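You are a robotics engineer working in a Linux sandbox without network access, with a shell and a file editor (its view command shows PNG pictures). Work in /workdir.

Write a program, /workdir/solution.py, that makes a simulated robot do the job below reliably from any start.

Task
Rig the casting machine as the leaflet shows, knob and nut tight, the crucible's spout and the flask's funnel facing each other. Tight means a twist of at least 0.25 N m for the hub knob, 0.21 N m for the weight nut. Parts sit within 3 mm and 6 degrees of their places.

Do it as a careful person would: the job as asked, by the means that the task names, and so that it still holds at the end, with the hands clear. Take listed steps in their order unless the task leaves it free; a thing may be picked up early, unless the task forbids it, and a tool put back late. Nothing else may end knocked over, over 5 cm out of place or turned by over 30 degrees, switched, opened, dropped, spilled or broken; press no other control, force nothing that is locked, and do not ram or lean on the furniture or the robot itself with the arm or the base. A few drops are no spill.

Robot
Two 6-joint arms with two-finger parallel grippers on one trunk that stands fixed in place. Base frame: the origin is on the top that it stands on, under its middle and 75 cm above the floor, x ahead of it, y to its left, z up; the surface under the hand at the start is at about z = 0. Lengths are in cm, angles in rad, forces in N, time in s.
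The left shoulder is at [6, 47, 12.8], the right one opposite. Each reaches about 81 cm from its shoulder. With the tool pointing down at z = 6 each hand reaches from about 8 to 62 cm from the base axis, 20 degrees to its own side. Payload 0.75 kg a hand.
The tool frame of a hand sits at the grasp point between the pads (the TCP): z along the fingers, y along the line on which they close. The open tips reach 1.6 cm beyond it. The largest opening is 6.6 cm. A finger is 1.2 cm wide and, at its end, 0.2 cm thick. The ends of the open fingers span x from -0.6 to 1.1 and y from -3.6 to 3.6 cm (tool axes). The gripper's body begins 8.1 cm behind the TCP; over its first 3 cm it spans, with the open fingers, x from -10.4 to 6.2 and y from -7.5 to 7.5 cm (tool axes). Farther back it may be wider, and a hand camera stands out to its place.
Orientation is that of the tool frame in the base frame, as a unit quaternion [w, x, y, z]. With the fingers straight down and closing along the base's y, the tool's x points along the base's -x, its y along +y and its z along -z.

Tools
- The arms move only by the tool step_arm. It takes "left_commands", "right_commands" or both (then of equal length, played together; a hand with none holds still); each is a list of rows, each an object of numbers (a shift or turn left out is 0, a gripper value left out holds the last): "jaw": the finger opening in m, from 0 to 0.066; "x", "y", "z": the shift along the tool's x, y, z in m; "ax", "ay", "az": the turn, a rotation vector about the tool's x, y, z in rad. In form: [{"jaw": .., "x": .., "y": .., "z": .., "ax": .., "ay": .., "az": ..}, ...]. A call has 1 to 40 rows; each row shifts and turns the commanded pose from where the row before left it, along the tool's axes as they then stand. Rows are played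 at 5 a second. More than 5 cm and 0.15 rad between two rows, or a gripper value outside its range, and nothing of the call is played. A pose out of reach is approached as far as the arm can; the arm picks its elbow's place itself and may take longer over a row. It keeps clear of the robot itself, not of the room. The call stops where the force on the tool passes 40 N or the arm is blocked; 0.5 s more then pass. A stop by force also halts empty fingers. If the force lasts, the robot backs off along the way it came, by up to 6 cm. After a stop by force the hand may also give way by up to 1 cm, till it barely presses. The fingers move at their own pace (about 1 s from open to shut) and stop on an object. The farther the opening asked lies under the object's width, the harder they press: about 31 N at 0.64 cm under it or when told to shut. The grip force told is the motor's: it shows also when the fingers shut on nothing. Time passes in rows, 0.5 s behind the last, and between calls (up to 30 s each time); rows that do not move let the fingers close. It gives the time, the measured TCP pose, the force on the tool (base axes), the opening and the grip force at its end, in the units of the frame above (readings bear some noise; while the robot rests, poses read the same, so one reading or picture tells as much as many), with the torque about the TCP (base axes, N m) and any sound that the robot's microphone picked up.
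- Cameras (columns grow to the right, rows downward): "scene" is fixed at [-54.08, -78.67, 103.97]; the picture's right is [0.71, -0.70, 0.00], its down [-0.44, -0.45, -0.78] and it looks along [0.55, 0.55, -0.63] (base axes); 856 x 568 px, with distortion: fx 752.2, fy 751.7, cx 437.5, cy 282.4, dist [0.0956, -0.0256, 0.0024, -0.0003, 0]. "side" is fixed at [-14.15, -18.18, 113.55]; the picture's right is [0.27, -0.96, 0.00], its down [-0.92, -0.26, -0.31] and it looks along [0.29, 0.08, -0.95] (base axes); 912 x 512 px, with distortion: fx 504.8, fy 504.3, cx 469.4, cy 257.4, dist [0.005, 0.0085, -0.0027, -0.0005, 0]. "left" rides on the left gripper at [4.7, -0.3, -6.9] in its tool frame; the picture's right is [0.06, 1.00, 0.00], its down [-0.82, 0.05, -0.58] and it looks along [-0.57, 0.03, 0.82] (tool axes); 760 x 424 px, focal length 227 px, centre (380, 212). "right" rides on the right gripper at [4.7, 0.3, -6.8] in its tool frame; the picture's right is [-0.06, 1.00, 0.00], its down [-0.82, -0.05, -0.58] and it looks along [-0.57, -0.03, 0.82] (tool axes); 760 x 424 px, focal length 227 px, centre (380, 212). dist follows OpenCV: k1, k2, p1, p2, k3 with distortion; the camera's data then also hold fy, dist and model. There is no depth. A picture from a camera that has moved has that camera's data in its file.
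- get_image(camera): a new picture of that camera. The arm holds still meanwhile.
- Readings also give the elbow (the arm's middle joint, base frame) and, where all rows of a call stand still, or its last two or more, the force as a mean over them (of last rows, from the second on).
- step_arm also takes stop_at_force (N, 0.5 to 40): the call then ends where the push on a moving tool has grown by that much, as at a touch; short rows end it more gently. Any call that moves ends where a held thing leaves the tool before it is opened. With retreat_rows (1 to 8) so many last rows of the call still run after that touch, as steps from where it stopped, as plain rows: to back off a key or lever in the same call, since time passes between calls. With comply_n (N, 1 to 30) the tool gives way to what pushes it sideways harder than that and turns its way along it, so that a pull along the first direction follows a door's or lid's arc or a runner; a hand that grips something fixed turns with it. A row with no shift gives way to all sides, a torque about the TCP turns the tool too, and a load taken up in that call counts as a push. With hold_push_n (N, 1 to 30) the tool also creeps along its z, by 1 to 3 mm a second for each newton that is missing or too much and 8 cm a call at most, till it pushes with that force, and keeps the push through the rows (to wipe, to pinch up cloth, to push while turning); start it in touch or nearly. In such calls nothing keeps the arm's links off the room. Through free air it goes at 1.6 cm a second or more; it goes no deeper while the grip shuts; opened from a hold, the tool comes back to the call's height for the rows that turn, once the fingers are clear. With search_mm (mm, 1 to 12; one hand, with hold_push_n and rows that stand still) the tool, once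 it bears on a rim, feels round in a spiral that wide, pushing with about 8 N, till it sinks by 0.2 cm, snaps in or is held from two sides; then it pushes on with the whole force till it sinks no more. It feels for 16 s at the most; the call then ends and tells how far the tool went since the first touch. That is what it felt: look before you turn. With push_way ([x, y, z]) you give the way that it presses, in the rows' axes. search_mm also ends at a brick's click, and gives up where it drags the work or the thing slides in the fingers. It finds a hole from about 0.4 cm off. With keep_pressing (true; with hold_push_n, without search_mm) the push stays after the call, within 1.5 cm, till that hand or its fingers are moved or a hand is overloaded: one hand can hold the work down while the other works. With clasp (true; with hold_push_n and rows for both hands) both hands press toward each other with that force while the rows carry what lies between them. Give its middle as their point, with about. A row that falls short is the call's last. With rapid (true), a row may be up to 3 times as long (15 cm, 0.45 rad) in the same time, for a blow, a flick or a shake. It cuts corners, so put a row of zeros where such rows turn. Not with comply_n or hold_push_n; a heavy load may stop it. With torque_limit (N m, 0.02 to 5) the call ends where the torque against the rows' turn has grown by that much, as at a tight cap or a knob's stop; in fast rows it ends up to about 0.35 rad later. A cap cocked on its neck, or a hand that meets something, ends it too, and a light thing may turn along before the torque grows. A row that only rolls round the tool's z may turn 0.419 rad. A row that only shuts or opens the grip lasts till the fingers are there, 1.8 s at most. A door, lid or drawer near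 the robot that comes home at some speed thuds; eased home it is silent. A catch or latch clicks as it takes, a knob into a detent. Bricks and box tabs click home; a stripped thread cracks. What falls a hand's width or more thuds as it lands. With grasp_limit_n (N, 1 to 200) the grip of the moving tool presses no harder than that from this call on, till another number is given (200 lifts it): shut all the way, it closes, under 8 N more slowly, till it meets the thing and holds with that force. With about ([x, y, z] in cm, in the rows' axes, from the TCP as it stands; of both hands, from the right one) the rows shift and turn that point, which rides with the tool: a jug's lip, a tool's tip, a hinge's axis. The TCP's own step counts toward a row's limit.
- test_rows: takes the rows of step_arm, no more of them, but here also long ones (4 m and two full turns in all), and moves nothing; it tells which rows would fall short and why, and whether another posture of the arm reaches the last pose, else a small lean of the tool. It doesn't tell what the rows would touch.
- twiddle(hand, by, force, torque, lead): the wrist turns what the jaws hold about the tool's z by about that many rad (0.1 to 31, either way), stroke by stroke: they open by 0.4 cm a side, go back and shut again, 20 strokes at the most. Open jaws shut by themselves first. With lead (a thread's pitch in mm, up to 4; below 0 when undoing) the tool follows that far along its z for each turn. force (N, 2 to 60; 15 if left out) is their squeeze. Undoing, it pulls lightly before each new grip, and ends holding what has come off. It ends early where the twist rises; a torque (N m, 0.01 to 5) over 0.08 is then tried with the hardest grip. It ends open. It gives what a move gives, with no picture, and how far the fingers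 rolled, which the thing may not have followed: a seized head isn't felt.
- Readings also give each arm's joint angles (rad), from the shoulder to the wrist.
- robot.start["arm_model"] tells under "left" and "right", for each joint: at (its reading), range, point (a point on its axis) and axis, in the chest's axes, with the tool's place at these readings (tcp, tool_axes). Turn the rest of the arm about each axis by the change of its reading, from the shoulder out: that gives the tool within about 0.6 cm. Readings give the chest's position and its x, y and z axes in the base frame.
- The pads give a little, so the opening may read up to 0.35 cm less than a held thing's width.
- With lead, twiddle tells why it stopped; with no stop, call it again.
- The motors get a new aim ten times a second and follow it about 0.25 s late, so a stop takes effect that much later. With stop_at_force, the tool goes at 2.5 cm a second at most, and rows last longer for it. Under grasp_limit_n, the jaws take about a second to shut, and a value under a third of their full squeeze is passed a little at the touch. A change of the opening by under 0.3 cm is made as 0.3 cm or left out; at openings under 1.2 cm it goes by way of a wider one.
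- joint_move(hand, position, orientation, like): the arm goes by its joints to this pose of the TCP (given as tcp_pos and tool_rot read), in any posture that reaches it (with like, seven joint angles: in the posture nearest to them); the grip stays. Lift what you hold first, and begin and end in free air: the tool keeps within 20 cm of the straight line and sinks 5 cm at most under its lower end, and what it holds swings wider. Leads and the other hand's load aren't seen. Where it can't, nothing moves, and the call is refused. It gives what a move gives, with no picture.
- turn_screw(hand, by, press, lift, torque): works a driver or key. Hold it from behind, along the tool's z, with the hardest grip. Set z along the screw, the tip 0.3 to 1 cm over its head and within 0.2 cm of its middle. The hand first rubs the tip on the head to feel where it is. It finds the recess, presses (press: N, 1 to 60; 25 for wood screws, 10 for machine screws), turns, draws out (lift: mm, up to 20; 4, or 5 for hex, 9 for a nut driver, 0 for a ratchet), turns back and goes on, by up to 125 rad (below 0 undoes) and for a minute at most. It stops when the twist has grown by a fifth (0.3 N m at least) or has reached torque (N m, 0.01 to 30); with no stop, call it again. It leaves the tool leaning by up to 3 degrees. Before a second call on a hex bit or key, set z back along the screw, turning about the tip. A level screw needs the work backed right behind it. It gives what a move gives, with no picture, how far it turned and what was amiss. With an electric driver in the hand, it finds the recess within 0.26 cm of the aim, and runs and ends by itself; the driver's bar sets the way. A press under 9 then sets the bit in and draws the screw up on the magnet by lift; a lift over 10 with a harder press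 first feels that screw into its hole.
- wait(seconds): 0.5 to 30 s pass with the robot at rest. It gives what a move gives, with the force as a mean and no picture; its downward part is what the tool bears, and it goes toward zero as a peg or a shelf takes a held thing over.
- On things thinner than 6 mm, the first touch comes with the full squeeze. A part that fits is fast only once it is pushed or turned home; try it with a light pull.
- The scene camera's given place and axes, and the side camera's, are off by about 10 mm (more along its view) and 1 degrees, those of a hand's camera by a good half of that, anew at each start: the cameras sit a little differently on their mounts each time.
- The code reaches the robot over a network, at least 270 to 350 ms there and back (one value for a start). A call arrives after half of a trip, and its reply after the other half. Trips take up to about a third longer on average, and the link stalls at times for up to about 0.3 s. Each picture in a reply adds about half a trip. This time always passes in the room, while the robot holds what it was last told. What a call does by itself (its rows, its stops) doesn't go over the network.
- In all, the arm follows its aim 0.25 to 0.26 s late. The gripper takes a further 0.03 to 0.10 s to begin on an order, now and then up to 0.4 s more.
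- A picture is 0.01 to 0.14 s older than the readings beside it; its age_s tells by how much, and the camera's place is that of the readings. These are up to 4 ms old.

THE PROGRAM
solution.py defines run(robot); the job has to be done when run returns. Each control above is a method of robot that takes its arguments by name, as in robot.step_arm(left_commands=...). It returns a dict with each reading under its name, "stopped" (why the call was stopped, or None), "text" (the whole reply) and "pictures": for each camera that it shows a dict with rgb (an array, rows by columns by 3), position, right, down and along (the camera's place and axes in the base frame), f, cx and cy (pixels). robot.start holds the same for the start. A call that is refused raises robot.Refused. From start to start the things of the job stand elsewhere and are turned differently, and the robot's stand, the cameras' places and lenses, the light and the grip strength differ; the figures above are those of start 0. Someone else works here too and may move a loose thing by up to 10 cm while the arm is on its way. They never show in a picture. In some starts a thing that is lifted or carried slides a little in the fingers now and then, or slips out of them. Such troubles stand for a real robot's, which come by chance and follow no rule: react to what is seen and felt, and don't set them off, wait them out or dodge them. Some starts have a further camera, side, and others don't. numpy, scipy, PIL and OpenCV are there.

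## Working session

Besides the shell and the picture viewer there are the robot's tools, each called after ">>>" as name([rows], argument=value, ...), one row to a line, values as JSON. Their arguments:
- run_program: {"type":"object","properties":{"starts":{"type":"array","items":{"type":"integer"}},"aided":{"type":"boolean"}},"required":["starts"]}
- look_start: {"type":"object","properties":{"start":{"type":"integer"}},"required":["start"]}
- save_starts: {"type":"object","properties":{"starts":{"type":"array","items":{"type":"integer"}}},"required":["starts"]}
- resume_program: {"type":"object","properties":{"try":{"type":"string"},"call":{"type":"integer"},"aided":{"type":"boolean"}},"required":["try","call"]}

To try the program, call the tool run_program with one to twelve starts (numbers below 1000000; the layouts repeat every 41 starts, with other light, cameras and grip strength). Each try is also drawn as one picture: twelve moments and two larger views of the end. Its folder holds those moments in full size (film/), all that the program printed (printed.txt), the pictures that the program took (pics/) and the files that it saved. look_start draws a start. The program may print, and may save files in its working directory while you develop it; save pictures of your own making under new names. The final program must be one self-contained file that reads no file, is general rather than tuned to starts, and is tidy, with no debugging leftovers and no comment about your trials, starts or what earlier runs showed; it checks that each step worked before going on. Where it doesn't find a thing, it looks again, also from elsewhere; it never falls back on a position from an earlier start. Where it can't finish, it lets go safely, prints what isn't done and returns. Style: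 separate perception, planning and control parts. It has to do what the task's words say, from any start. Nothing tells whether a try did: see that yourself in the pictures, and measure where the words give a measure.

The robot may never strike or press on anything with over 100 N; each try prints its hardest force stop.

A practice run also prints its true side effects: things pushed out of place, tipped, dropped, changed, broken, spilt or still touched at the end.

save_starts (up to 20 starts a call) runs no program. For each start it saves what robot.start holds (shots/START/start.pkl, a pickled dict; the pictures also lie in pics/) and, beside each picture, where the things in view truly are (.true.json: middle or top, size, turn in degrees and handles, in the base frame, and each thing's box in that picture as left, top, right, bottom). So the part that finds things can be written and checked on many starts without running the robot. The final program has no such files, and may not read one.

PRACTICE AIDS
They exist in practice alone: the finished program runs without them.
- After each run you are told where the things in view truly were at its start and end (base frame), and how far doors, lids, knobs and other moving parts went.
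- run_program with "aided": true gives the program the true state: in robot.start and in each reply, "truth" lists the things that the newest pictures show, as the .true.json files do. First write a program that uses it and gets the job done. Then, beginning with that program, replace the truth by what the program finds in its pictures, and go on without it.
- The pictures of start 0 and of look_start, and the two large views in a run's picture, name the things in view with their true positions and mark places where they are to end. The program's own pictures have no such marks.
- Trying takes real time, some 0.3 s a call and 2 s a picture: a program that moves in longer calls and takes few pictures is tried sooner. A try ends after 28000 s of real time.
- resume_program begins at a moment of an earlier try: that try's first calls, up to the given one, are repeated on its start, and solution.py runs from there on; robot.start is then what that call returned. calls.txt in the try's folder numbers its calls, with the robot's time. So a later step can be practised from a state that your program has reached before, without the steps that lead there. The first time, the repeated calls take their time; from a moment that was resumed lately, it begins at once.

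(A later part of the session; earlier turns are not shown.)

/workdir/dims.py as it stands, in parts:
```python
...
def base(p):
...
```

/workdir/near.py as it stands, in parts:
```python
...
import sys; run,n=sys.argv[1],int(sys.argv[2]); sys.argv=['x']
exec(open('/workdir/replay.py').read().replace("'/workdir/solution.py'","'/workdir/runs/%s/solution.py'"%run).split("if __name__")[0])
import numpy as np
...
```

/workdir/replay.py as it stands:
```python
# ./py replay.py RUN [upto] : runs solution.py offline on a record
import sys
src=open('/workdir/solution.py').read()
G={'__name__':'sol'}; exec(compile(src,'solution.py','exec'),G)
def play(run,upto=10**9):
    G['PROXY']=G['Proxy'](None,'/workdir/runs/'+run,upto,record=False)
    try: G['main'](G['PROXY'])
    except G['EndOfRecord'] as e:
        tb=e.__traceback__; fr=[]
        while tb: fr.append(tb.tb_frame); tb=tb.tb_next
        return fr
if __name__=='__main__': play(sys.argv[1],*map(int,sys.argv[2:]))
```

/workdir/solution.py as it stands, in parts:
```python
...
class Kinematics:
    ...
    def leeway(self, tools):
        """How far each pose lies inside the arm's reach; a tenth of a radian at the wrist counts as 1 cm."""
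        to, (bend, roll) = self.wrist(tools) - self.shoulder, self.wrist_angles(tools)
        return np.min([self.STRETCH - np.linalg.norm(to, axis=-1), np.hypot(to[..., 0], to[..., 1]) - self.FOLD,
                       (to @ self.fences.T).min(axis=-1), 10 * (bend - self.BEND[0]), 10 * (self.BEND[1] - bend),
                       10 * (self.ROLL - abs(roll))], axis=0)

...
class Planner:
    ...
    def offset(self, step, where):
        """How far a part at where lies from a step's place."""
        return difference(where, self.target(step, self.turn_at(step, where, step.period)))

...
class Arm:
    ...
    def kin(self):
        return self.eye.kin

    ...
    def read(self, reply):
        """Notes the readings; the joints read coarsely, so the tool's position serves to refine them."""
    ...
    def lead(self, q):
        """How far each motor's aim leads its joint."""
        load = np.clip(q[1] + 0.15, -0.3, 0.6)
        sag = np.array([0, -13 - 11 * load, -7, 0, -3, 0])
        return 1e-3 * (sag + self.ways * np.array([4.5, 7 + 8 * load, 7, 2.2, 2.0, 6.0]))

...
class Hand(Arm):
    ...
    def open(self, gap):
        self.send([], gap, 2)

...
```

```bash
cd /workdir && cat src/d_view.py
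```

```text
# ======================================================================================
# Perception: pictures, and bodies fitted to their edges
# ======================================================================================

class View:
    """A hand camera's picture, and the pose that the camera is believed to have had."""

    DIRECTIONS = 8

    def __init__(self, picture, camera):
        self.rgb = np.ascontiguousarray(picture["rgb"])
        self.f, self.centre = picture["f"], np.array([picture["cx"], picture["cy"]]) - 0.5
        self.size = np.array(self.rgb.shape[1::-1])
        self.tone = cv2.GaussianBlur((self.rgb.astype(np.float32) ** 2).astype(np.uint16), (0, 0), 0.6)
        self.camera = camera
        self.blockers = []

    def project(self, local):
        return self.centre + self.f * local[..., :2] / np.maximum(local[..., 2:], 1e-3)

    def pixel(self, points):
        return self.project(apply(inverse(self.camera), points))

    def inside(self, pixels, margin=2):
        return np.all((pixels >= margin) & (pixels <= self.size - 1 - margin), axis=-1)

    def rays(self, pixels):
        pixels = np.asarray(pixels, float)
        local = np.concatenate([(pixels - self.centre) / self.f, np.ones(pixels.shape[:-1] + (1,))], axis=-1)
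        return local @ self.camera[:3, :3].T

    def on_level(self, pixels, z):
        rays = self.rays(pixels)
        return self.camera[:3, 3] + rays * (z - self.camera[2, 3]) / np.minimum(rays[..., 2:], -1e-3)

    def depth(self, point):
        return (point - self.camera[:3, 3]) @ self.camera[:3, 2]

    def light(self, pixels):
        """The linear light, from 0 to 1, at an array of pixels."""
        pixels = pixels.astype(np.float32)
        tone = cv2.remap(self.tone, pixels[..., 0], pixels[..., 1], cv2.INTER_LINEAR, borderMode=cv2.BORDER_REPLICATE)
        return tone * np.float32(255 ** -2)

    def ridges(self):
        """For each of some directions, how clearly an edge runs across it at each pixel (0 to 255)."""
        tone = self.tone * np.float32(255 ** -2)
        mean = np.full(3, 1 / 3, np.float32)
        across, down = (cv2.Sobel(tone, -1, dx, 1 - dx, scale=1 / 8) / (tone @ mean + 0.01)[..., None] for dx in (1, 0))
        layers = []
        for angle in np.arange(self.DIRECTIONS) * np.pi / self.DIRECTIONS:
            c, s = np.float32(np.cos(angle)), np.float32(np.sin(angle))
            power, stray = ((change * change) @ (9 * mean) - 8 * (change @ mean) ** 2
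                            for change in (c * across + s * down, c * down - s * across))
            clear = power / (power + 2 * stray + 0.2 ** 2)
            layers.append(cv2.dilate((255 * clear).astype(np.uint8), np.ones((2, 2))))
        return np.array(layers)

    def silhouette(self, bodies, grow=0):
        """Which pixels the bodies (shape, pose) cover."""
        mask = np.zeros(self.size[::-1], np.uint8)
        for shape, where in bodies:
            for corners in shape.hulls:
                seen = apply(inverse(self.camera) @ where, corners)
                if (seen[:, 2] > 0.3).sum() > 2:
                    pixels = np.clip(self.project(seen[seen[:, 2] > 0.3]), -9000, 9000)
                    cv2.fillConvexPoly(mask, cv2.convexHull(np.round(pixels).astype(np.int32)), 1)
        return cv2.dilate(mask, np.ones((2 * grow + 1,) * 2)) > 0

    def look_up(self, image, points):
        """An image's values where the points show, and zero for those outside the picture."""
        seen = apply(inverse(self.camera), points)
        pixels = np.round(self.project(seen))
        shown = self.inside(pixels, 0) & (seen[..., 2] > 1)
        column, row = np.moveaxis(np.where(shown[..., None], pixels, 0).astype(int), -1, 0)
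        return image[row, column] * shown

    def riders(self):
        """The bodies that ride with the camera and block its view."""
        return [(shape, self.camera @ local) for shape, local in self.blockers]

    def hidden(self, points, others=(), least=0.04):
        """Which points lie behind one of the other (shape, pose), or behind what rides with the camera."""
        hidden, eye = np.zeros(len(points), bool), self.camera[:3, 3]
        ways = unit(points - eye)
        for shape, where in self.riders() + list(others):
            to, radius = where[:3, :3] @ shape.ball[0] + where[:3, 3] - eye, shape.ball[1]
            near = np.flatnonzero(~hidden & (to @ to - np.maximum(ways @ to, 0) ** 2 < radius ** 2))
            if near.size:
                back = inverse(where)
                hidden[near] = shape.hides(apply(back, eye), apply(back, points[near]), least)
        return hidden

    def outline(self, shape, where, others=(), pitch=2.0):
        """The visible edge points of a body and their directions, in its own frame, about pitch pixels apart."""
        local = inverse(self.camera) @ where
        points, tangents = shape.edges(inverse(local)[:3, 3])
        seen = apply(local, points)
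        pixels = self.project(seen)
        stride = np.linalg.norm(self.project(seen + shape.spacing * tangents @ local[:3, :3].T) - pixels, axis=1)
        count = np.floor(np.cumsum(np.minimum(stride / pitch, 1)))
        keep = (np.diff(count, prepend=-1) > 0) & (seen[:, 2] > 1) & self.inside(pixels)
        points, tangents = points[keep], tangents[keep]
        keep = ~self.hidden(apply(where, points), [(shape, where)] + list(others))
        return points[keep], tangents[keep]

    def normals(self, where, points, tangents):
        """The pixels of a body's edge points, and the edges' normals there."""
        pixels = self.pixel(apply(where, points))
        along = unit(self.pixel(apply(where, points + 0.01 * tangents)) - pixels)
        return pixels, np.c_[-along[:, 1], along[:, 0]]

    def crossings(self, pixels, normals, reach, count=3):
        """The strongest edges along each normal: their offsets in pixels and their strengths."""
        offsets = np.arange(-reach - 1.5, reach + 1.6, 0.5)
        line = pixels[:, None] + offsets[None, :, None] * normals[:, None]
        side = np.c_[normals[:, 1], -normals[:, 0]][:, None]
        tone = sum(self.light(line + s * side) for s in (-1, 0, 1)) / 3
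        change = tone[:, 2:] - tone[:, :-2]
        grey = change.mean(axis=2)
        slope = np.sqrt(grey ** 2 + 3 * ((change - grey[..., None]) ** 2).sum(axis=2))
        before, at, after = slope[:, :-2], slope[:, 1:-1], slope[:, 2:]
        strength = np.where((at >= before) & (at > after), at, 0) / (2 * tone[:, 2:-2].mean(axis=2) + 0.02)
        place = offsets[2:-2] + 0.25 * (before - after) / np.minimum(before - 2 * at + after, -1e-6)
        best = np.argsort(-strength, axis=1)[:, :count]
        return np.take_along_axis(place, best, 1), np.take_along_axis(strength, best, 1)


class Match:
    """A body's outline in one picture, and the edges that lie within reach pixels of it."""

    FEWEST = 12

    def __init__(self, view, shape, where, others, reach):
        self.view = view
        self.points, tangents = view.outline(shape, where, others)
        self.count = len(self.points)
        if self:
            self.pixels, self.normals = view.normals(where, self.points, tangents)
            self.offsets, strengths = view.crossings(self.pixels, self.normals, reach)
            self.merits = (strengths ** 2 / (strengths ** 2 + 0.06 ** 2)
                           * np.sqrt(strengths / (strengths.max(axis=1, keepdims=True) + 1e-6)))

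    def __bool__(self):
        return self.count >= self.FEWEST

    def gaps(self, where, width):
        """How far each outline point lies from its likeliest edge, and how much that edge counts."""
        moved = np.sum((self.view.pixel(apply(where, self.points)) - self.pixels) * self.normals, axis=1)
        gaps = self.offsets - moved[:, None]
        merits = self.merits / (1 + (gaps / width) ** 2) ** 2
        pick = np.arange(self.count), np.argmax(merits, axis=1)
        return gaps[pick], merits[pick]

    def support(self, where):
        """The share of the outline that lies on an edge."""
        return float(self.gaps(where, 1.2)[1].mean())

    def equations(self, where, width):
        """The normal equations for nudging the body onto the edges."""
        gaps, weights = self.gaps(where, width)
        view, levers = self.view, self.points @ where[:3, :3].T
        seen = apply(inverse(view.camera), levers + where[:3, 3])
        slopes = view.f / seen[:, 2:] * np.c_[self.normals, -np.sum(self.normals * seen[:, :2], axis=1) / seen[:, 2]]
        slopes = slopes @ view.camera[:3, :3].T
        jacobian = np.c_[slopes, np.cross(levers, slopes)]
        weighted = jacobian.T * (weights / width ** 2)
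        return weighted @ jacobian, weighted @ gaps


class Fit:
    """A body's pose as found in pictures.

    support is the share of its visible outline that lies on an edge, count the number of outline
    points, spread the covariance of a nudge to the pose, and cover the share that has the right colour.
    """

    def __init__(self, where, support=0.0, count=0, spread=np.eye(6)):
        self.pose, self.support, self.count, self.spread = where, support, count, spread
        self.cover = 0.0


def evidence(fit):
    """How many more of a fit's outline points lie on an edge than would by chance."""
    return (fit.support - 0.35) * fit.count


def narrowing(reach):
    return np.geomspace(reach * 0.8, max(0.3 * reach, 0.7), 4)


def fit_edges(views, shape, guess, sigma, others=(), reaches=(6, 3, 2), prior=None, about=None):
    """Refines a body's pose until its outline lies on the pictures' edges.

    sigma holds the standard errors of the prior pose (the guess, if none is given): three shifts
    of the point about (its origin, if none is given) and three turns.
    """
    where, prior = guess, guess if prior is None else prior
    lever = carried(np.zeros(3) if about is None else about - prior[:3, 3])
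    pull = lever.T @ np.diag(1 / np.asarray(sigma, float) ** 2) @ lever
    for reach in reaches:
        matches = list(filter(None, (Match(view, shape, where, others, reach) for view in views)))
        if not matches:
            return Fit(guess)
        for width in narrowing(reach):
            information, push = map(sum, zip(*(match.equations(where, width) for match in matches)))
            where = nudged(where, np.linalg.solve(information + pull, push + pull @ difference(prior, where)))
    counts = [match.count for match in matches]
    return Fit(where, np.average([match.support(where) for match in matches], weights=counts), sum(counts),
               np.linalg.inv(information + pull))


def slide(views, shape, guess, shifts, others=(), least=0):
    """Tries a body at many shifts; gives the pose whose outline meets the most edges, and that share.

    An outline of under least points counts as that long.
    """
    total, count = np.zeros(len(shifts)), 0
    for view in views:
        points, tangents = view.outline(shape, guess, others, pitch=4.0)
        thin = slice(None, None, len(points) // 120 + 1)
        pixels, normals = view.normals(guess, points[thin], tangents[thin])
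        seen = apply(inverse(view.camera) @ guess, points[thin]).astype(np.float32)
        moves = (shifts @ view.camera[:3, :3]).astype(np.float32)
        scale = np.float32(view.f) / np.maximum(seen[:, 2:] + moves[:, 2], 1)
        column, row = (np.clip((seen[:, i, None] + moves[:, i]) * scale + np.float32(view.centre[i] + 1), 0,
                               view.size[i] - 1).astype(np.int32) for i in (0, 1))
        layer = np.round(np.arctan2(normals[:, 1], normals[:, 0]) * view.DIRECTIONS / np.pi).astype(np.int32)
        index = ((layer % view.DIRECTIONS)[:, None] * int(view.size[1]) + row) * int(view.size[0]) + column
        total += view.ridges.ravel().take(index).sum(axis=0)
        count += len(pixels)
    best = np.argmax(total)
    return shifted(guess, shifts[best]), total[best] / 255 / max(count, least, Match.FEWEST)


def lattice(reach, pitch, axes=np.eye(3)):
    """Shifts of up to reach along each of three axes."""
    steps = [np.arange(-(r // p), r // p + 0.5) * p for r, p in np.broadcast(reach, np.ones(3) * pitch)]
    return np.stack(np.meshgrid(*steps), axis=-1).reshape(-1, 3) @ axes.T


class Eye:
    """Where an arm's fingers and camera truly are at given joint readings; learnt from the pictures."""

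    SIGMA = np.r_[[0.02] * 3, [0.05] * 3, [0.6] * 3, [0.006] * 2, 0.1, 0.1, 0.25, [0.005] * 3]

    def __init__(self, model, mount):
        self.model, self.kin, self.mount = model, model, mount
        self.errors = np.zeros(self.SIGMA.size)
        self.table_tint = None

    def find_mount(self, pictures, gap):
        """Finds the camera's place on the hand from the outline of the fingers."""
        blend = np.sqrt(np.mean([picture["rgb"].astype(np.float32) ** 2 for picture in pictures], axis=0))
        view, fingers = View(dict(pictures[0], rgb=blend), self.mount), finger_edges(gap)
        shifts = lattice((1.5, 1.5, 0), 0.05, self.mount[:3, :3])
        guesses = [slide([view], fingers, pose(depth * self.mount[:3, 2]), shifts)[0] for depth in np.linspace(-1.5, 1.5, 11)]
        fit = max((fit_edges([view], fingers, guess, [0.5] * 3 + [0.01] * 3, reaches=(8, 6, 3, 2), prior=np.eye(4))
                   for guess in guesses), key=lambda found: found.support)
        self.mount = inverse(fit.pose) @ self.mount
        return fit

    def find_table_tint(self, shots):
        """Notes how the table top looks to this camera: it is what most of the pictures show."""
        tints = np.vstack([shot.tint()[shot.table_pixels()][::20] for shot in shots])
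        tint = np.median(tints, axis=0)
        for reach in (0.2, 0.1, 0.06):
            tint = np.median(tints[np.linalg.norm(tints[:, 1:] - tint[1:], axis=1) < reach], axis=0)
        self.table_tint = tint

    def camera(self, q):
        return self.kin.forward(q)[0] @ self.mount

    def jacobian(self, q):
        camera = self.camera(q)
        return np.column_stack([difference(self.model.corrected(self.errors + step).forward(q)[0] @ self.mount, camera)
                                for step in 1e-4 * np.eye(self.errors.size)]) / 1e-4

    def prior(self):
        return self.SIGMA, -self.errors

    def nudge(self, change):
        self.errors = self.errors + change
        self.kin = self.model.corrected(self.errors)


class Shot(View):
    """A view whose camera may stand a little off from where the arm's readings put it."""

    def __init__(self, picture, eye, q, gap):
        super().__init__(picture, eye.camera(q))
        self.eye, self.q, self.sigma = eye, q, np.array([0.07] * 3 + [0.003] * 3)
        self.blockers = [(finger_solids(gap), inverse(eye.mount))]

    @property
    def tool(self):
        return self.camera @ inverse(self.eye.mount)

    def from_tool(self):
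        """This shot with the tool's frame for the outer one."""
        view = copy.copy(self)
        view.camera = self.eye.mount
        return view

    def tint(self):
        """Each pixel's brightness, and its red and its blue against its green, as logarithms."""
        red, green, blue = np.moveaxis(np.log(cv2.GaussianBlur(self.rgb, (0, 0), 0.8) + np.float32(4)), 2, 0)
        return np.dstack([(red + green + blue) / 3, red - green, blue - green])

    def unblocked(self):
        return ~self.silhouette(self.riders(), 3)

    def table_pixels(self):
        spots = self.on_level(np.dstack(np.meshgrid(*map(np.arange, self.size))), 0)
        return self.unblocked() & (abs(spots[..., 0] - 30) < 25) & (abs(spots[..., 1]) < 45)

    def colours(self):
        """Each pixel's colours as flags, judged against the table top; none where the hand is in the way."""
        light, red, blue = np.moveaxis(self.tint() - self.eye.table_tint.astype(np.float32), 2, 0)
        hue, glare = 1.75 * red + blue, self.rgb[..., 0] > 240
        grey = (red > -0.36) & (red < -0.09) & (blue > 0.06) & (blue < 0.38)
        tests = {SEEN: True, BARE: (abs(hue) < 0.09) & (blue > -0.13) & (blue < 0.065),
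                 WOOD: (hue < -0.09) & (blue > -0.4) & np.where(glare, blue < 0.08, (red > -0.2) & (blue < -0.02)),
                 RED: red > 0.3, GREEN: (red < -0.36) & (blue < 0.25), BLUE: (red < -0.25) & (blue > 0.4),
                 YELLOW: np.where(glare & (red < -0.12), blue < 0.05, (blue < -0.4) & (red < 0.3)),
                 GREY: (red > -0.36) & (blue - red > 0.11) & (abs(blue + red) < 0.15),
                 PALE: grey & (light > -0.25), DARK: grey & (light < 0.1)}
        return (sum(np.uint16(flag) * test for flag, test in tests.items()) * self.unblocked()).astype(np.uint16)

    def prior(self):
        return self.sigma, difference(self.eye.camera(self.q), self.camera)

    def nudge(self, change):
        self.camera = nudged(self.camera, change)


def adjust(shots, things, eyes, reaches, rest=()):
    """Nudges cameras, things and the eyes' errors together until all outlines lie on the pictures' edges."""
    blocks = list(shots) + list(things) + list(eyes)
    ends = np.cumsum([block.prior()[0].size for block in blocks])
    slot = {block: np.arange(end - block.prior()[0].size, end) for block, end in zip(blocks, ends)}
    for reach in reaches:
        bodies = {thing: (thing.shape, thing.pose) for thing in list(things) + list(rest)}
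        matches = [(thing, Match(shot, *bodies[thing], [bodies[b] for b in bodies if b is not thing], reach))
                   for shot in shots for thing in things if thing.may_show_in(shot)]
        slopes = {shot: shot.eye.jacobian(shot.q) for shot in shots if shot.eye in slot}
        for width in narrowing(reach):
            information, push = np.zeros((ends[-1], ends[-1])), np.zeros(ends[-1])

            def add(index, jacobian, weight, drive):
                information[np.ix_(index, index)] += jacobian.T @ weight @ jacobian
                push[index] += jacobian.T @ drive

            for block in blocks:
                sigma, strain = block.prior()
                index, jacobian = slot[block], np.eye(sigma.size)
                if block in slopes:
                    index, jacobian = np.r_[index, slot[block.eye]], np.c_[jacobian, -slopes[block]]
                add(index, jacobian, np.diag(sigma ** -2.0), strain / sigma ** 2)
            for thing, match in matches:
                if match:
                    jacobian = np.c_[np.eye(6), -carried(thing.pose[:3, 3] - match.view.camera[:3, 3])]
                    add(np.r_[slot[thing], slot[match.view]], jacobian, *match.equations(thing.pose, width))
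            change = np.linalg.solve(information, push)
            for block in blocks:
                block.nudge(change[slot[block]])
    return [(thing, match) for thing, match in matches if match]
```

```bash
cd /workdir && cat > /tmp/bo.py <<'E'
import sys; run=sys.argv[1]; sys.argv=['x']
exec(open('/workdir/replay.py').read().replace("'/workdir/solution.py'","'/workdir/runs/%s/solution.py'"%run).split("if __name__")[0])
import numpy as np
G['D']=lambda *a:None
J=G['Job']; cf=J.confirm
def spy(self,step,thing,shots=()):
    r=cf(self,step,thing,shots)
    bar=self.scene.mounted.get(G['STEPS'][0]) or thing
    loc=G['inverse'](self.scene.base.pose)@bar.pose
    print(run,step.kind.name,G['mmdeg'](G['difference'](loc,G['pose']([0,0,6.2]))),'base tilt %.1f'%np.degrees(G['tilt'](self.scene.base.pose)),'part',G['mmdeg'](self.planner.offset(step,thing.pose)))
    return r
J.confirm=spy
st=G['Hand'].steer
def spy2(self,*a,**k):
    r=st(self,*a,**k); w=self.ways; self.ways=np.zeros(6); m=self.lead(self.q); self.ways=np.ones(6); b=self.lead(self.q)-m; self.ways=w
    e=self.aim-self.q-m; print('      steer excess',r,np.round(1e3*(e-np.clip(e,-b,b))),'leeway %.1f'%self.kin.leeway(self.tool))
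    return r
G['Hand'].steer=spy2
play(run)
E
(./py /tmp/bo.py 031_start7; ./py /tmp/bo.py 031_start15; ./py /tmp/bo.py 031_start19) > /tmp/bo1.txt 2>&1 &
(./py /tmp/bo.py 031_start9; ./py /tmp/bo.py 031_start18) > /tmp/bo2.txt 2>&1; wait; cat /tmp/bo1.txt /tmp/bo2.txt | grep -v "^Trouble" | grep -v "steer" | sed -E 's/031_start//; s/ +/ /g; s/\[ /[/g' | cut -c1-130
```

```text
7 casting arm [0.3 0.2 0.4 -0.4 0.7 0.1] base tilt 0.2 part [0.2 -0.3 0.4 0.7 0.4 0.1]
7 washer [-0.3 0.1 0.7 -0.4 1. 0.4] base tilt 0.2 part [-0.2 -0.6 0.7 0.6 0.5 -0. ]
7 hub knob [-0.4 0.2 0.3 -0.2 0.1 0.6] base tilt 0.1 part [-0. 0.1 0.3 0.4 -0.3 -0. ]
7 weight [-0.5 0.1 0.2 0. 0.1 0.6] base tilt 0.1 part [0.1 -0.5 0.7 -4.4 -0.4 -0.1]
7 weight [-0.6 0.2 0.2 0.1 0.2 0.7] base tilt 0.2 part [0.2 -0.6 1.8 -0.5 -2.7 0. ]
7 weight [-0.5 0.2 0.2 0.1 0.1 0.6] base tilt 0.1 part [-1.2 0.3 1.7 -1.5 -0.2 -0. ]
7 weight nut [-0.6 0.1 -0. 0.1 0. 0.7] base tilt 0.3 part [-0.1 0.1 1.7 -3.1 1.7 -0. ]
7 carriage [-0.5 0. -0.1 0.1 0.1 1. ] base tilt 0.2 part [0.4 0.2 -0.3 -1.3 -0.5 0.7]
7 cradle [-0.4 0.2 -0. 0.1 0.1 1. ] base tilt 0.3 part [-0.5 0.3 0.2 -0.3 0.1 -0.3]
7 flask [-0.4 0.1 -0.1 -0. 0.1 1. ] base tilt 0.2 part [0.1 0.8 0.9 -2.8 -0.1 0.2]
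7 crucible [-0.4 0.1 -0.1 0. -0. 0.9] base tilt 0.2 part [0.5 0.5 0.2 -0.8 -0.5 2.4]
7 stop rod [-0.4 0.2 -0. -0.2 -0. 1. ] base tilt 0.4 part [1.3 -0.2 -0.5 -0.2 -0.2 -0. ]
7 flask [-0.4 0.2 -0.1 -0.1 0. 0.9] base tilt 0.2 part [0.4 1.1 1.3 -0.3 0.2 0. ]
7 crucible [-0.4 0.2 -0.1 -0.1 0. 0.9] base tilt 0.1 part [0.6 0.7 0. 0.4 -0.7 2.5]
7 stop rod [-0.4 0.2 -0.1 -0.1 0. 0.9] base tilt 0.2 part [0.9 0.1 -0.5 -0.2 -0.2 -0. ]
The machine is rigged.
15 casting arm [-0.1 0.2 2.3 -0.4 4. 0.8] base tilt 0.1 part [0.2 0. 2.3 4. 0.4 0.9]
15 washer [-0.4 0. 2.5 -0.2 3.8 0.7] base tilt 0.2 part [-0.4 -0.1 -0.4 1.3 0.3 0. ]
15 hub knob [-0.4 0.2 0.4 -0.2 0.1 0.7] base tilt 0.2 part [0. 0.2 0.6 0.3 -0.1 -0. ]
15 weight [-0.7 0.1 0.2 0. 0.2 0.6] base tilt 0.1 part [-0.2 -0.2 0.7 -3.3 -0.1 -0. ]
15 weight [-0.6 0.2 0.1 0.1 0.1 0.6] base tilt 0.3 part [0.3 -0.1 2. 2.5 2. 0. ]
15 weight [-0.7 0.1 0.2 0.1 0.1 0.6] base tilt 0.3 part [0.1 -0.9 1.9 0.9 1. -0. ]
15 weight nut [-1.6 -0.3 0.7 0.4 0.6 0.6] base tilt 0.3 part [0.1 -0.6 0.3 -3.5 -1. -0.1]
15 carriage [-1.5 -0.1 0.4 0.3 0.7 0.7] base tilt 0.3 part [-0.1 -1.7 -0.4 -1.1 -0.6 0.2]
15 cradle [-1.3 -0.1 0.3 0.2 0.5 0.7] base tilt 0.2 part [-0.5 -0.3 -0.2 -1. 0.3 -0.6]
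15 flask [-1.2 -0.1 0.4 0.2 0.4 0.7] base tilt 0.4 part [-0.4 -0.9 0.1 -2.6 -0. 0.1]
15 crucible [-1. -0.2 0.5 0.2 0.1 0.8] base tilt 0.5 part [0.3 -0.1 0. -0. -0.2 0.2]
15 stop rod [-0.8 -0. 0.5 0.1 0. 0.9] base tilt 0.2 part [1.2 -0.7 -0.2 0. -0.3 -0. ]
15 flask [-0.7 0. 0.5 0.1 0.1 0.9] base tilt 0.4 part [0.1 0.2 1.6 -0.5 -1.6 0.1]
15 crucible [-0.7 0. 0.5 0. 0.1 0.9] base tilt 0.4 part [0.2 0. -0.1 -1. -0.1 0.3]
15 stop rod [-0.6 0. 0.5 0.1 0.1 0.9] base tilt 0.0 part [-0.2 -0.5 -0.4 0.3 0.3 0. ]
The machine is rigged.
19 casting arm [-0.2 -0.9 0.8 0.6 1.7 -0. ] base tilt 0.6 part [-0.8 0.2 0.8 1.7 -0.6 -0.1]
19 washer [-0.2 -0.7 1.6 0.8 2.8 0.1] base tilt 0.5 part [-0.1 -0. 2.5 1. -0.8 -0. ]
19 hub knob [-0.3 -0.3 -0. -0.1 0. -0.7] base tilt 0.2 part [-0. -0.2 0.5 -0.7 -0.2 0. ]
19 weight [-0.3 -0.3 -0. 0. 0. -0.6] base tilt 0.2 part [0.3 0.4 -0. 2.5 -2.1 0. ]
19 weight [-0.3 -0.2 -0.1 -0. -0. -0.8] base tilt 0.2 part [-0.1 -0.7 1.2 -1.6 -0.4 0. ]
19 weight [-0.3 -0.3 -0. 0. 0. -0.7] base tilt 0.2 part [0.3 -0.2 0. -1.8 -0.9 0. ]
19 weight nut [-0.2 -0.2 0.6 -0. -0.2 -0.7] base tilt 0.2 part [-0.2 -0.2 1.5 2.8 0.9 0. ]
19 carriage [-0.3 -0.3 0.3 -0. 0.2 -0.5] base tilt 0.1 part [0.5 -0.5 -0.4 -1.7 -0.8 -0.1]
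19 cradle [-0.2 -0.3 0.2 0. 0.2 -0.5] base tilt 0.1 part [0.1 -0.2 -0.5 0.1 0.4 -0.9]
19 flask [-0.2 -0.3 0.1 -0. 0.4 -0.5] base tilt 0.1 part [1.8 11.6 5.9 0.1 -1.5 1.1]
Traceback (most recent call last):
 File "/tmp/bo.py", line 19, in <module>
 play(run)
 ~~~~^^^^^
 File "<string>", line 7, in play
 File "solution.py", line 2439, in main
 job.work()
 ~~~~~~~~^^
 File "solution.py", line 2419, in work
 self.attempt(self.advance, step)
 ~~~~~~~~~~~~^^^^^^^^^^^^^^^^^^^^
 File "solution.py", line 2405, in attempt
 return action(*arguments)
 File "solution.py", line 2366, in advance
 return self.tell_ends(thing)
 ~~~~~~~~~~~~~~^^^^^^^
 File "solution.py", line 2305, in tell_ends
 return self.lose(flask)
 ~~~~~~~~~^^^^^^^
 File "solution.py", line 2314, in lose
 self.search(thing.kind, thing.core)
 ~~~~~~~~~~~^^^^^^^^^^^^^^^^^^^^^^^^
 File "solution.py", line 2290, in search
 found = [self.verify(thing) for thing in self.scene.find_parts(shots[:6], [kind], SLIGHT + [np.pi], TOPPLED + [2.0, 2.5], within,
 ~~~~~~~~~~~~~~~~~~~~~^^^^^^^^^^^^^^^^^^^^^^^^^^^^^^^^^^^^^^^^^^^^^^^^^^^^^^^^^^^^^^^^^^^^^^^^^^^
 File "solution.py", line 1226, in find_parts
 for spot, yaw in Plan(shots, self.things).patches(kind, [kind.level, *levels], wanted + 5, self.top & within):
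 ~~~~~~~~~~~~~~~~~~~~~~~~~~~~~~~~^^^^^^^^^^^^^^^^^^^^^^^^^^^^^^^^^^^^^^^^^^^^^^^^^^^^^^^^^^^^
 File "solution.py", line 1008, in patches
 shares, responses = [self.share(kind.colour, z) for z in levels], []
 ~~~~~~~~~~^^^^^^^^^^^^^^^^
 File "solution.py", line 1001, in share
 return (((flags & colour) > 0).sum(axis=0) / ((flags > 0).sum(axis=0) + 0.25)).astype(np.float32)
 ~~~~~~^~~~~~~~
TypeError: ufunc 'bitwise_and' not supported for the input types, and the inputs could not be safely coerced to any supported type
9 casting arm [0.4 -0.2 0.3 -0.1 0.9 0.4] base tilt 0.2 part [-0.2 -0.4 0.3 0.9 0.1 0.4]
9 washer [0.4 -0.3 0.7 -0.2 0.6 0.9] base tilt 0.2 part [0.2 0.1 -1.7 0.6 1.7 0. ]
9 hub knob [0.1 -0.2 0.3 -0.5 0.2 0.7] base tilt 0.3 part [-0. 0.1 0.3 -0.3 -0. -0. ]
9 weight [0.1 0.1 0.2 -0.1 0. 0.4] base tilt 0.2 part [-0.3 -0.4 -0.1 1.7 3.6 -0. ]
9 weight [0. -0.1 0.2 0.1 0. 0.3] base tilt 0.3 part [1.5 -0.4 2.3 0.2 0.2 0. ]
9 weight [0.1 -0.2 0.1 0.1 0. 0.1] base tilt 0.2 part [-0.3 0.2 1. -2.4 0.7 0. ]
9 weight nut [0.1 -0.2 0.1 -0.1 0. 0.1] base tilt 0.2 part [-0.5 -0.2 1.7 0.8 -1.9 -0. ]
9 carriage [0.1 -0.2 -0.1 -0.1 0.2 0.1] base tilt 0.1 part [0.4 0.3 -0.4 -1.1 -0.6 0.2]
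9 cradle [0.4 -0.2 -0.2 -0. 0.1 0.2] base tilt 0.1 part [0.3 0.2 -0.7 -0.3 0.1 -0.2]
9 carriage [0.3 -0.2 -0.2 0.1 0.1 0.2] base tilt 0.1 part [0.5 0.2 -0.1 -1.6 -0.8 0.3]
9 cradle [0.4 -0.2 -0.2 0.1 0.1 0.2] base tilt 0.1 part [0.3 -0.1 0. 1.4 0.3 -0.3]
9 flask [0.4 -0.2 -0.2 0.2 0.2 0.1] base tilt 0.2 part [0.4 0.5 0.3 -2.4 -0. 0.6]
9 crucible [0.4 -0.2 -0.2 0.2 0.1 0.3] base tilt 0.2 part [0.7 0.4 0.1 -0.7 -0.4 1.8]
9 stop rod [0.4 -0. -0.1 -0. 0. 0.4] base tilt 0.3 part [1.1 -0.4 -0.9 -0.1 -0.2 -0. ]
9 flask [0.4 -0.1 -0.1 0. 0.1 0.3] base tilt 0.1 part [0.5 1.1 1. -0.2 0.1 0.2]
9 crucible [0.4 -0.1 -0.1 0. 0.1 0.3] base tilt 0.1 part [0.6 0.9 0. 0.5 -0.4 1.9]
9 stop rod [0.4 -0.1 -0.2 0. 0.1 0.3] base tilt 0.2 part [0.9 0.2 -0.8 -0.1 -0.3 -0. ]
The machine is rigged.
18 casting arm [-0.4 0. 2. 0.3 3.9 -0.2] base tilt 0.2 part [0. 0.4 2. 3.9 -0.4 -0.2]
18 washer [0.2 0.1 0.6 0. 1.4 -0.4] base tilt 0.4 part [0.6 -0.8 0.7 0.8 -1.6 -0. ]
18 washer [-0.2 -0. 0.3 0.1 0.9 -0.3] base tilt 0.3 part [-0.2 -0.5 0.6 1.5 1.4 -0. ]
18 hub knob [-0.3 -0.6 -0.2 0.4 0.3 0.1] base tilt 0.7 part [-0.9 -0.2 0.2 0.4 -0.8 -0. ]
18 weight [-0.3 -0.3 -0.2 0.5 0.2 -0. ] base tilt 0.6 part [0.2 -0.5 0. -2.5 0.2 0. ]
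18 weight [-0.4 -0.1 -0.3 0.4 0.3 -0.1] base tilt 0.5 part [0.5 0.1 0.2 -1.5 -1.9 0. ]
18 weight [-0.6 -0.1 -0.2 0.3 0.2 -0.3] base tilt 0.5 part [-0. 0.1 -1.5 2.1 0.9 0. ]
18 weight nut [-0.2 0.4 0. -0.2 -0.1 -0.6] base tilt 0.1 part [-0.2 -0.6 2.1 1.5 -2.2 -0. ]
18 carriage [-0.3 0.2 -0. -0.1 0.1 -0.4] base tilt 0.1 part [-0.5 0.1 -0.2 -1.7 0.2 0.3]
18 cradle [-0.2 0.1 0. -0. 0. -0.5] base tilt 0.2 part [-0.4 -0. -0.2 -0.1 0.4 0.6]
18 flask [-0.3 0.2 -0. -0. 0.1 -0.4] base tilt 0.2 part [-0.3 0.6 0.2 -2. 0. -1.8]
18 crucible [-0.3 0.1 -0. -0. 0.2 -0.4] base tilt 0.1 part [-0.2 0.4 -0.5 0. -0.2 0.6]
18 stop rod [-0.4 0.3 -0.1 -0.1 0.2 -0.2] base tilt 0.2 part [1.2 -0.3 -0.6 0.1 0.1 0. ]
18 flask [-0.5 0.3 -0.1 -0.1 0.2 -0.2] base tilt 0.4 part [0.1 1.4 1.9 -0.1 -0.1 -0.5]
18 crucible [-0.5 0.3 -0.1 -0.2 0.2 -0.2] base tilt 0.3 part [-0.7 1.4 0.3 0. -0.4 1.1]
18 stop rod [-0.5 0.2 -0.1 -0.1 0.2 -0.2] base tilt 0.1 part [0.4 0.4 -0.3 0.5 0.4 0. ]
The machine is rigged.
```

```bash
cd /workdir && cat /tmp/bo1.txt /tmp/bo2.txt | grep "steer" | sed -E 's/ +/ /g; s/\[ /[/g; s/steer excess//; s/\.( |\])/\1/g; s/-0/0/g' | paste - - - - | cut -c1-200
```

```text
  True [0 6 0 0 9 0] leeway 4.5	  False [0 0 0 0 8 0] leeway 4.5	  False [0 0 4 2 -2 0] leeway 1.7	  False [0 4 0 3 -5 0] leeway 2.2
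  False [0 0 1 0 0 0] leeway 4.4	  False [0 0 0 1 -3 0] leeway 4.2	  False [0 0 4 0 -3 0] leeway 4.5	  False [0 1 0 0 3 0] leeway 4.1
  False [0 0 0 0 -4 0] leeway 5.1	  False [0 0 1 1 -2 0] leeway 5.9	  True [0 2 3 0 -7 0] leeway 7.9	  True [0 4 7 -1 -3 0] leeway 7.9
  False [0 0 0 0 -4 0] leeway 6.4	  False [0 0 2 5 0 0] leeway 2.7	  False [0 0 0 -1 0 0] leeway 7.9	  False [0 0 0 1 0 0] leeway 1.9
  False [0 3 0 1 4 0] leeway 2.1	  False [0 0 0 2 -2 0] leeway 3.3	  False [0 0 0 0 -1 0] leeway 6.2	  False [0 2 0 -1 0 0] leeway 2.7
  False [0 0 0 4 0 0] leeway 3.7	  False [0 2 0 2 -5 0] leeway 7.7	  False [0 0 0 0 -4 0] leeway 8.5	  False [0 4 0 4 3 0] leeway 6.3
  False [0 0 2 3 -6 0] leeway 5.3	  True [0 0 10 1 -10 1] leeway 2.4	  True [0 0 0 0 0 1] leeway 2.5	  False [0 0 0 -3 0 0] leeway 7.6
  False [0 0 2 0 -4 0] leeway 4.5	  True [0 8 0 4 0 0] leeway 8.0	  False [0 1 0 0 0 0] leeway 8.0	  False [0 1 0 0 -1 0] leeway 5.5
  False [0 2 0 1 0 0] leeway 8.1	  False [0 0 0 0 -3 0] leeway 7.4	  False [0 0 0 4 1 0] leeway 2.8	  False [0 0 0 -1 0 3] leeway 7.1
  True [0 0 1 0 -4 0] leeway 2.6	  False [0 0 5 0 -7 0] leeway 2.5	  True [0 0 17 0 -3 0] leeway 2.1	  False [0 0 22 -1 -5 0] leeway 2.0
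  True [0 0 0 -3 0 0] leeway 4.2	  False [0 0 0 -2 -1 0] leeway 4.3	  False [0 0 0 5 -2 0] leeway 5.1	  False [0 0 0 3 0 0] leeway 2.4
  False [0 0 0 0 5 0] leeway 2.2	  False [0 0 0 -3 0 0] leeway 4.3	  False [0 0 0 0 0 0] leeway 3.1	  False [0 1 0 0 7 0] leeway 3.9
  False [0 1 0 0 1 0] leeway 7.6	  False [0 2 0 1 2 0] leeway 8.5	  False [0 2 0 0 2 0] leeway 8.2	  False [0 5 0 -4 8 0] leeway 6.7
  False [0 0 8 -5 -9 0] leeway 2.5	  True [0 0 0 1 0 0] leeway 2.5	  True [0 0 0 1 0 0] leeway 2.5	  False [0 0 0 0 6 0] leeway 3.5
  True [0 0 0 0 0 0] leeway 4.1	  False [0 2 0 0 0 0] leeway 4.2	  False [0 0 0 -2 2 0] leeway 7.8	  False [0 1 0 0 0 0] leeway 6.8
  False [0 1 0 0 1 0] leeway 2.2	  False [0 0 0 0 7 0] leeway 3.8	  False [0 0 0 0 -3 0] leeway 5.1	  False [0 0 2 -2 -10 0] leeway 5.3
  False [0 7 -1 1 6 0] leeway 4.7	  False [0 0 0 0 0 0] leeway 3.4	  False [0 0 0 0 0 0] leeway 5.1	
```

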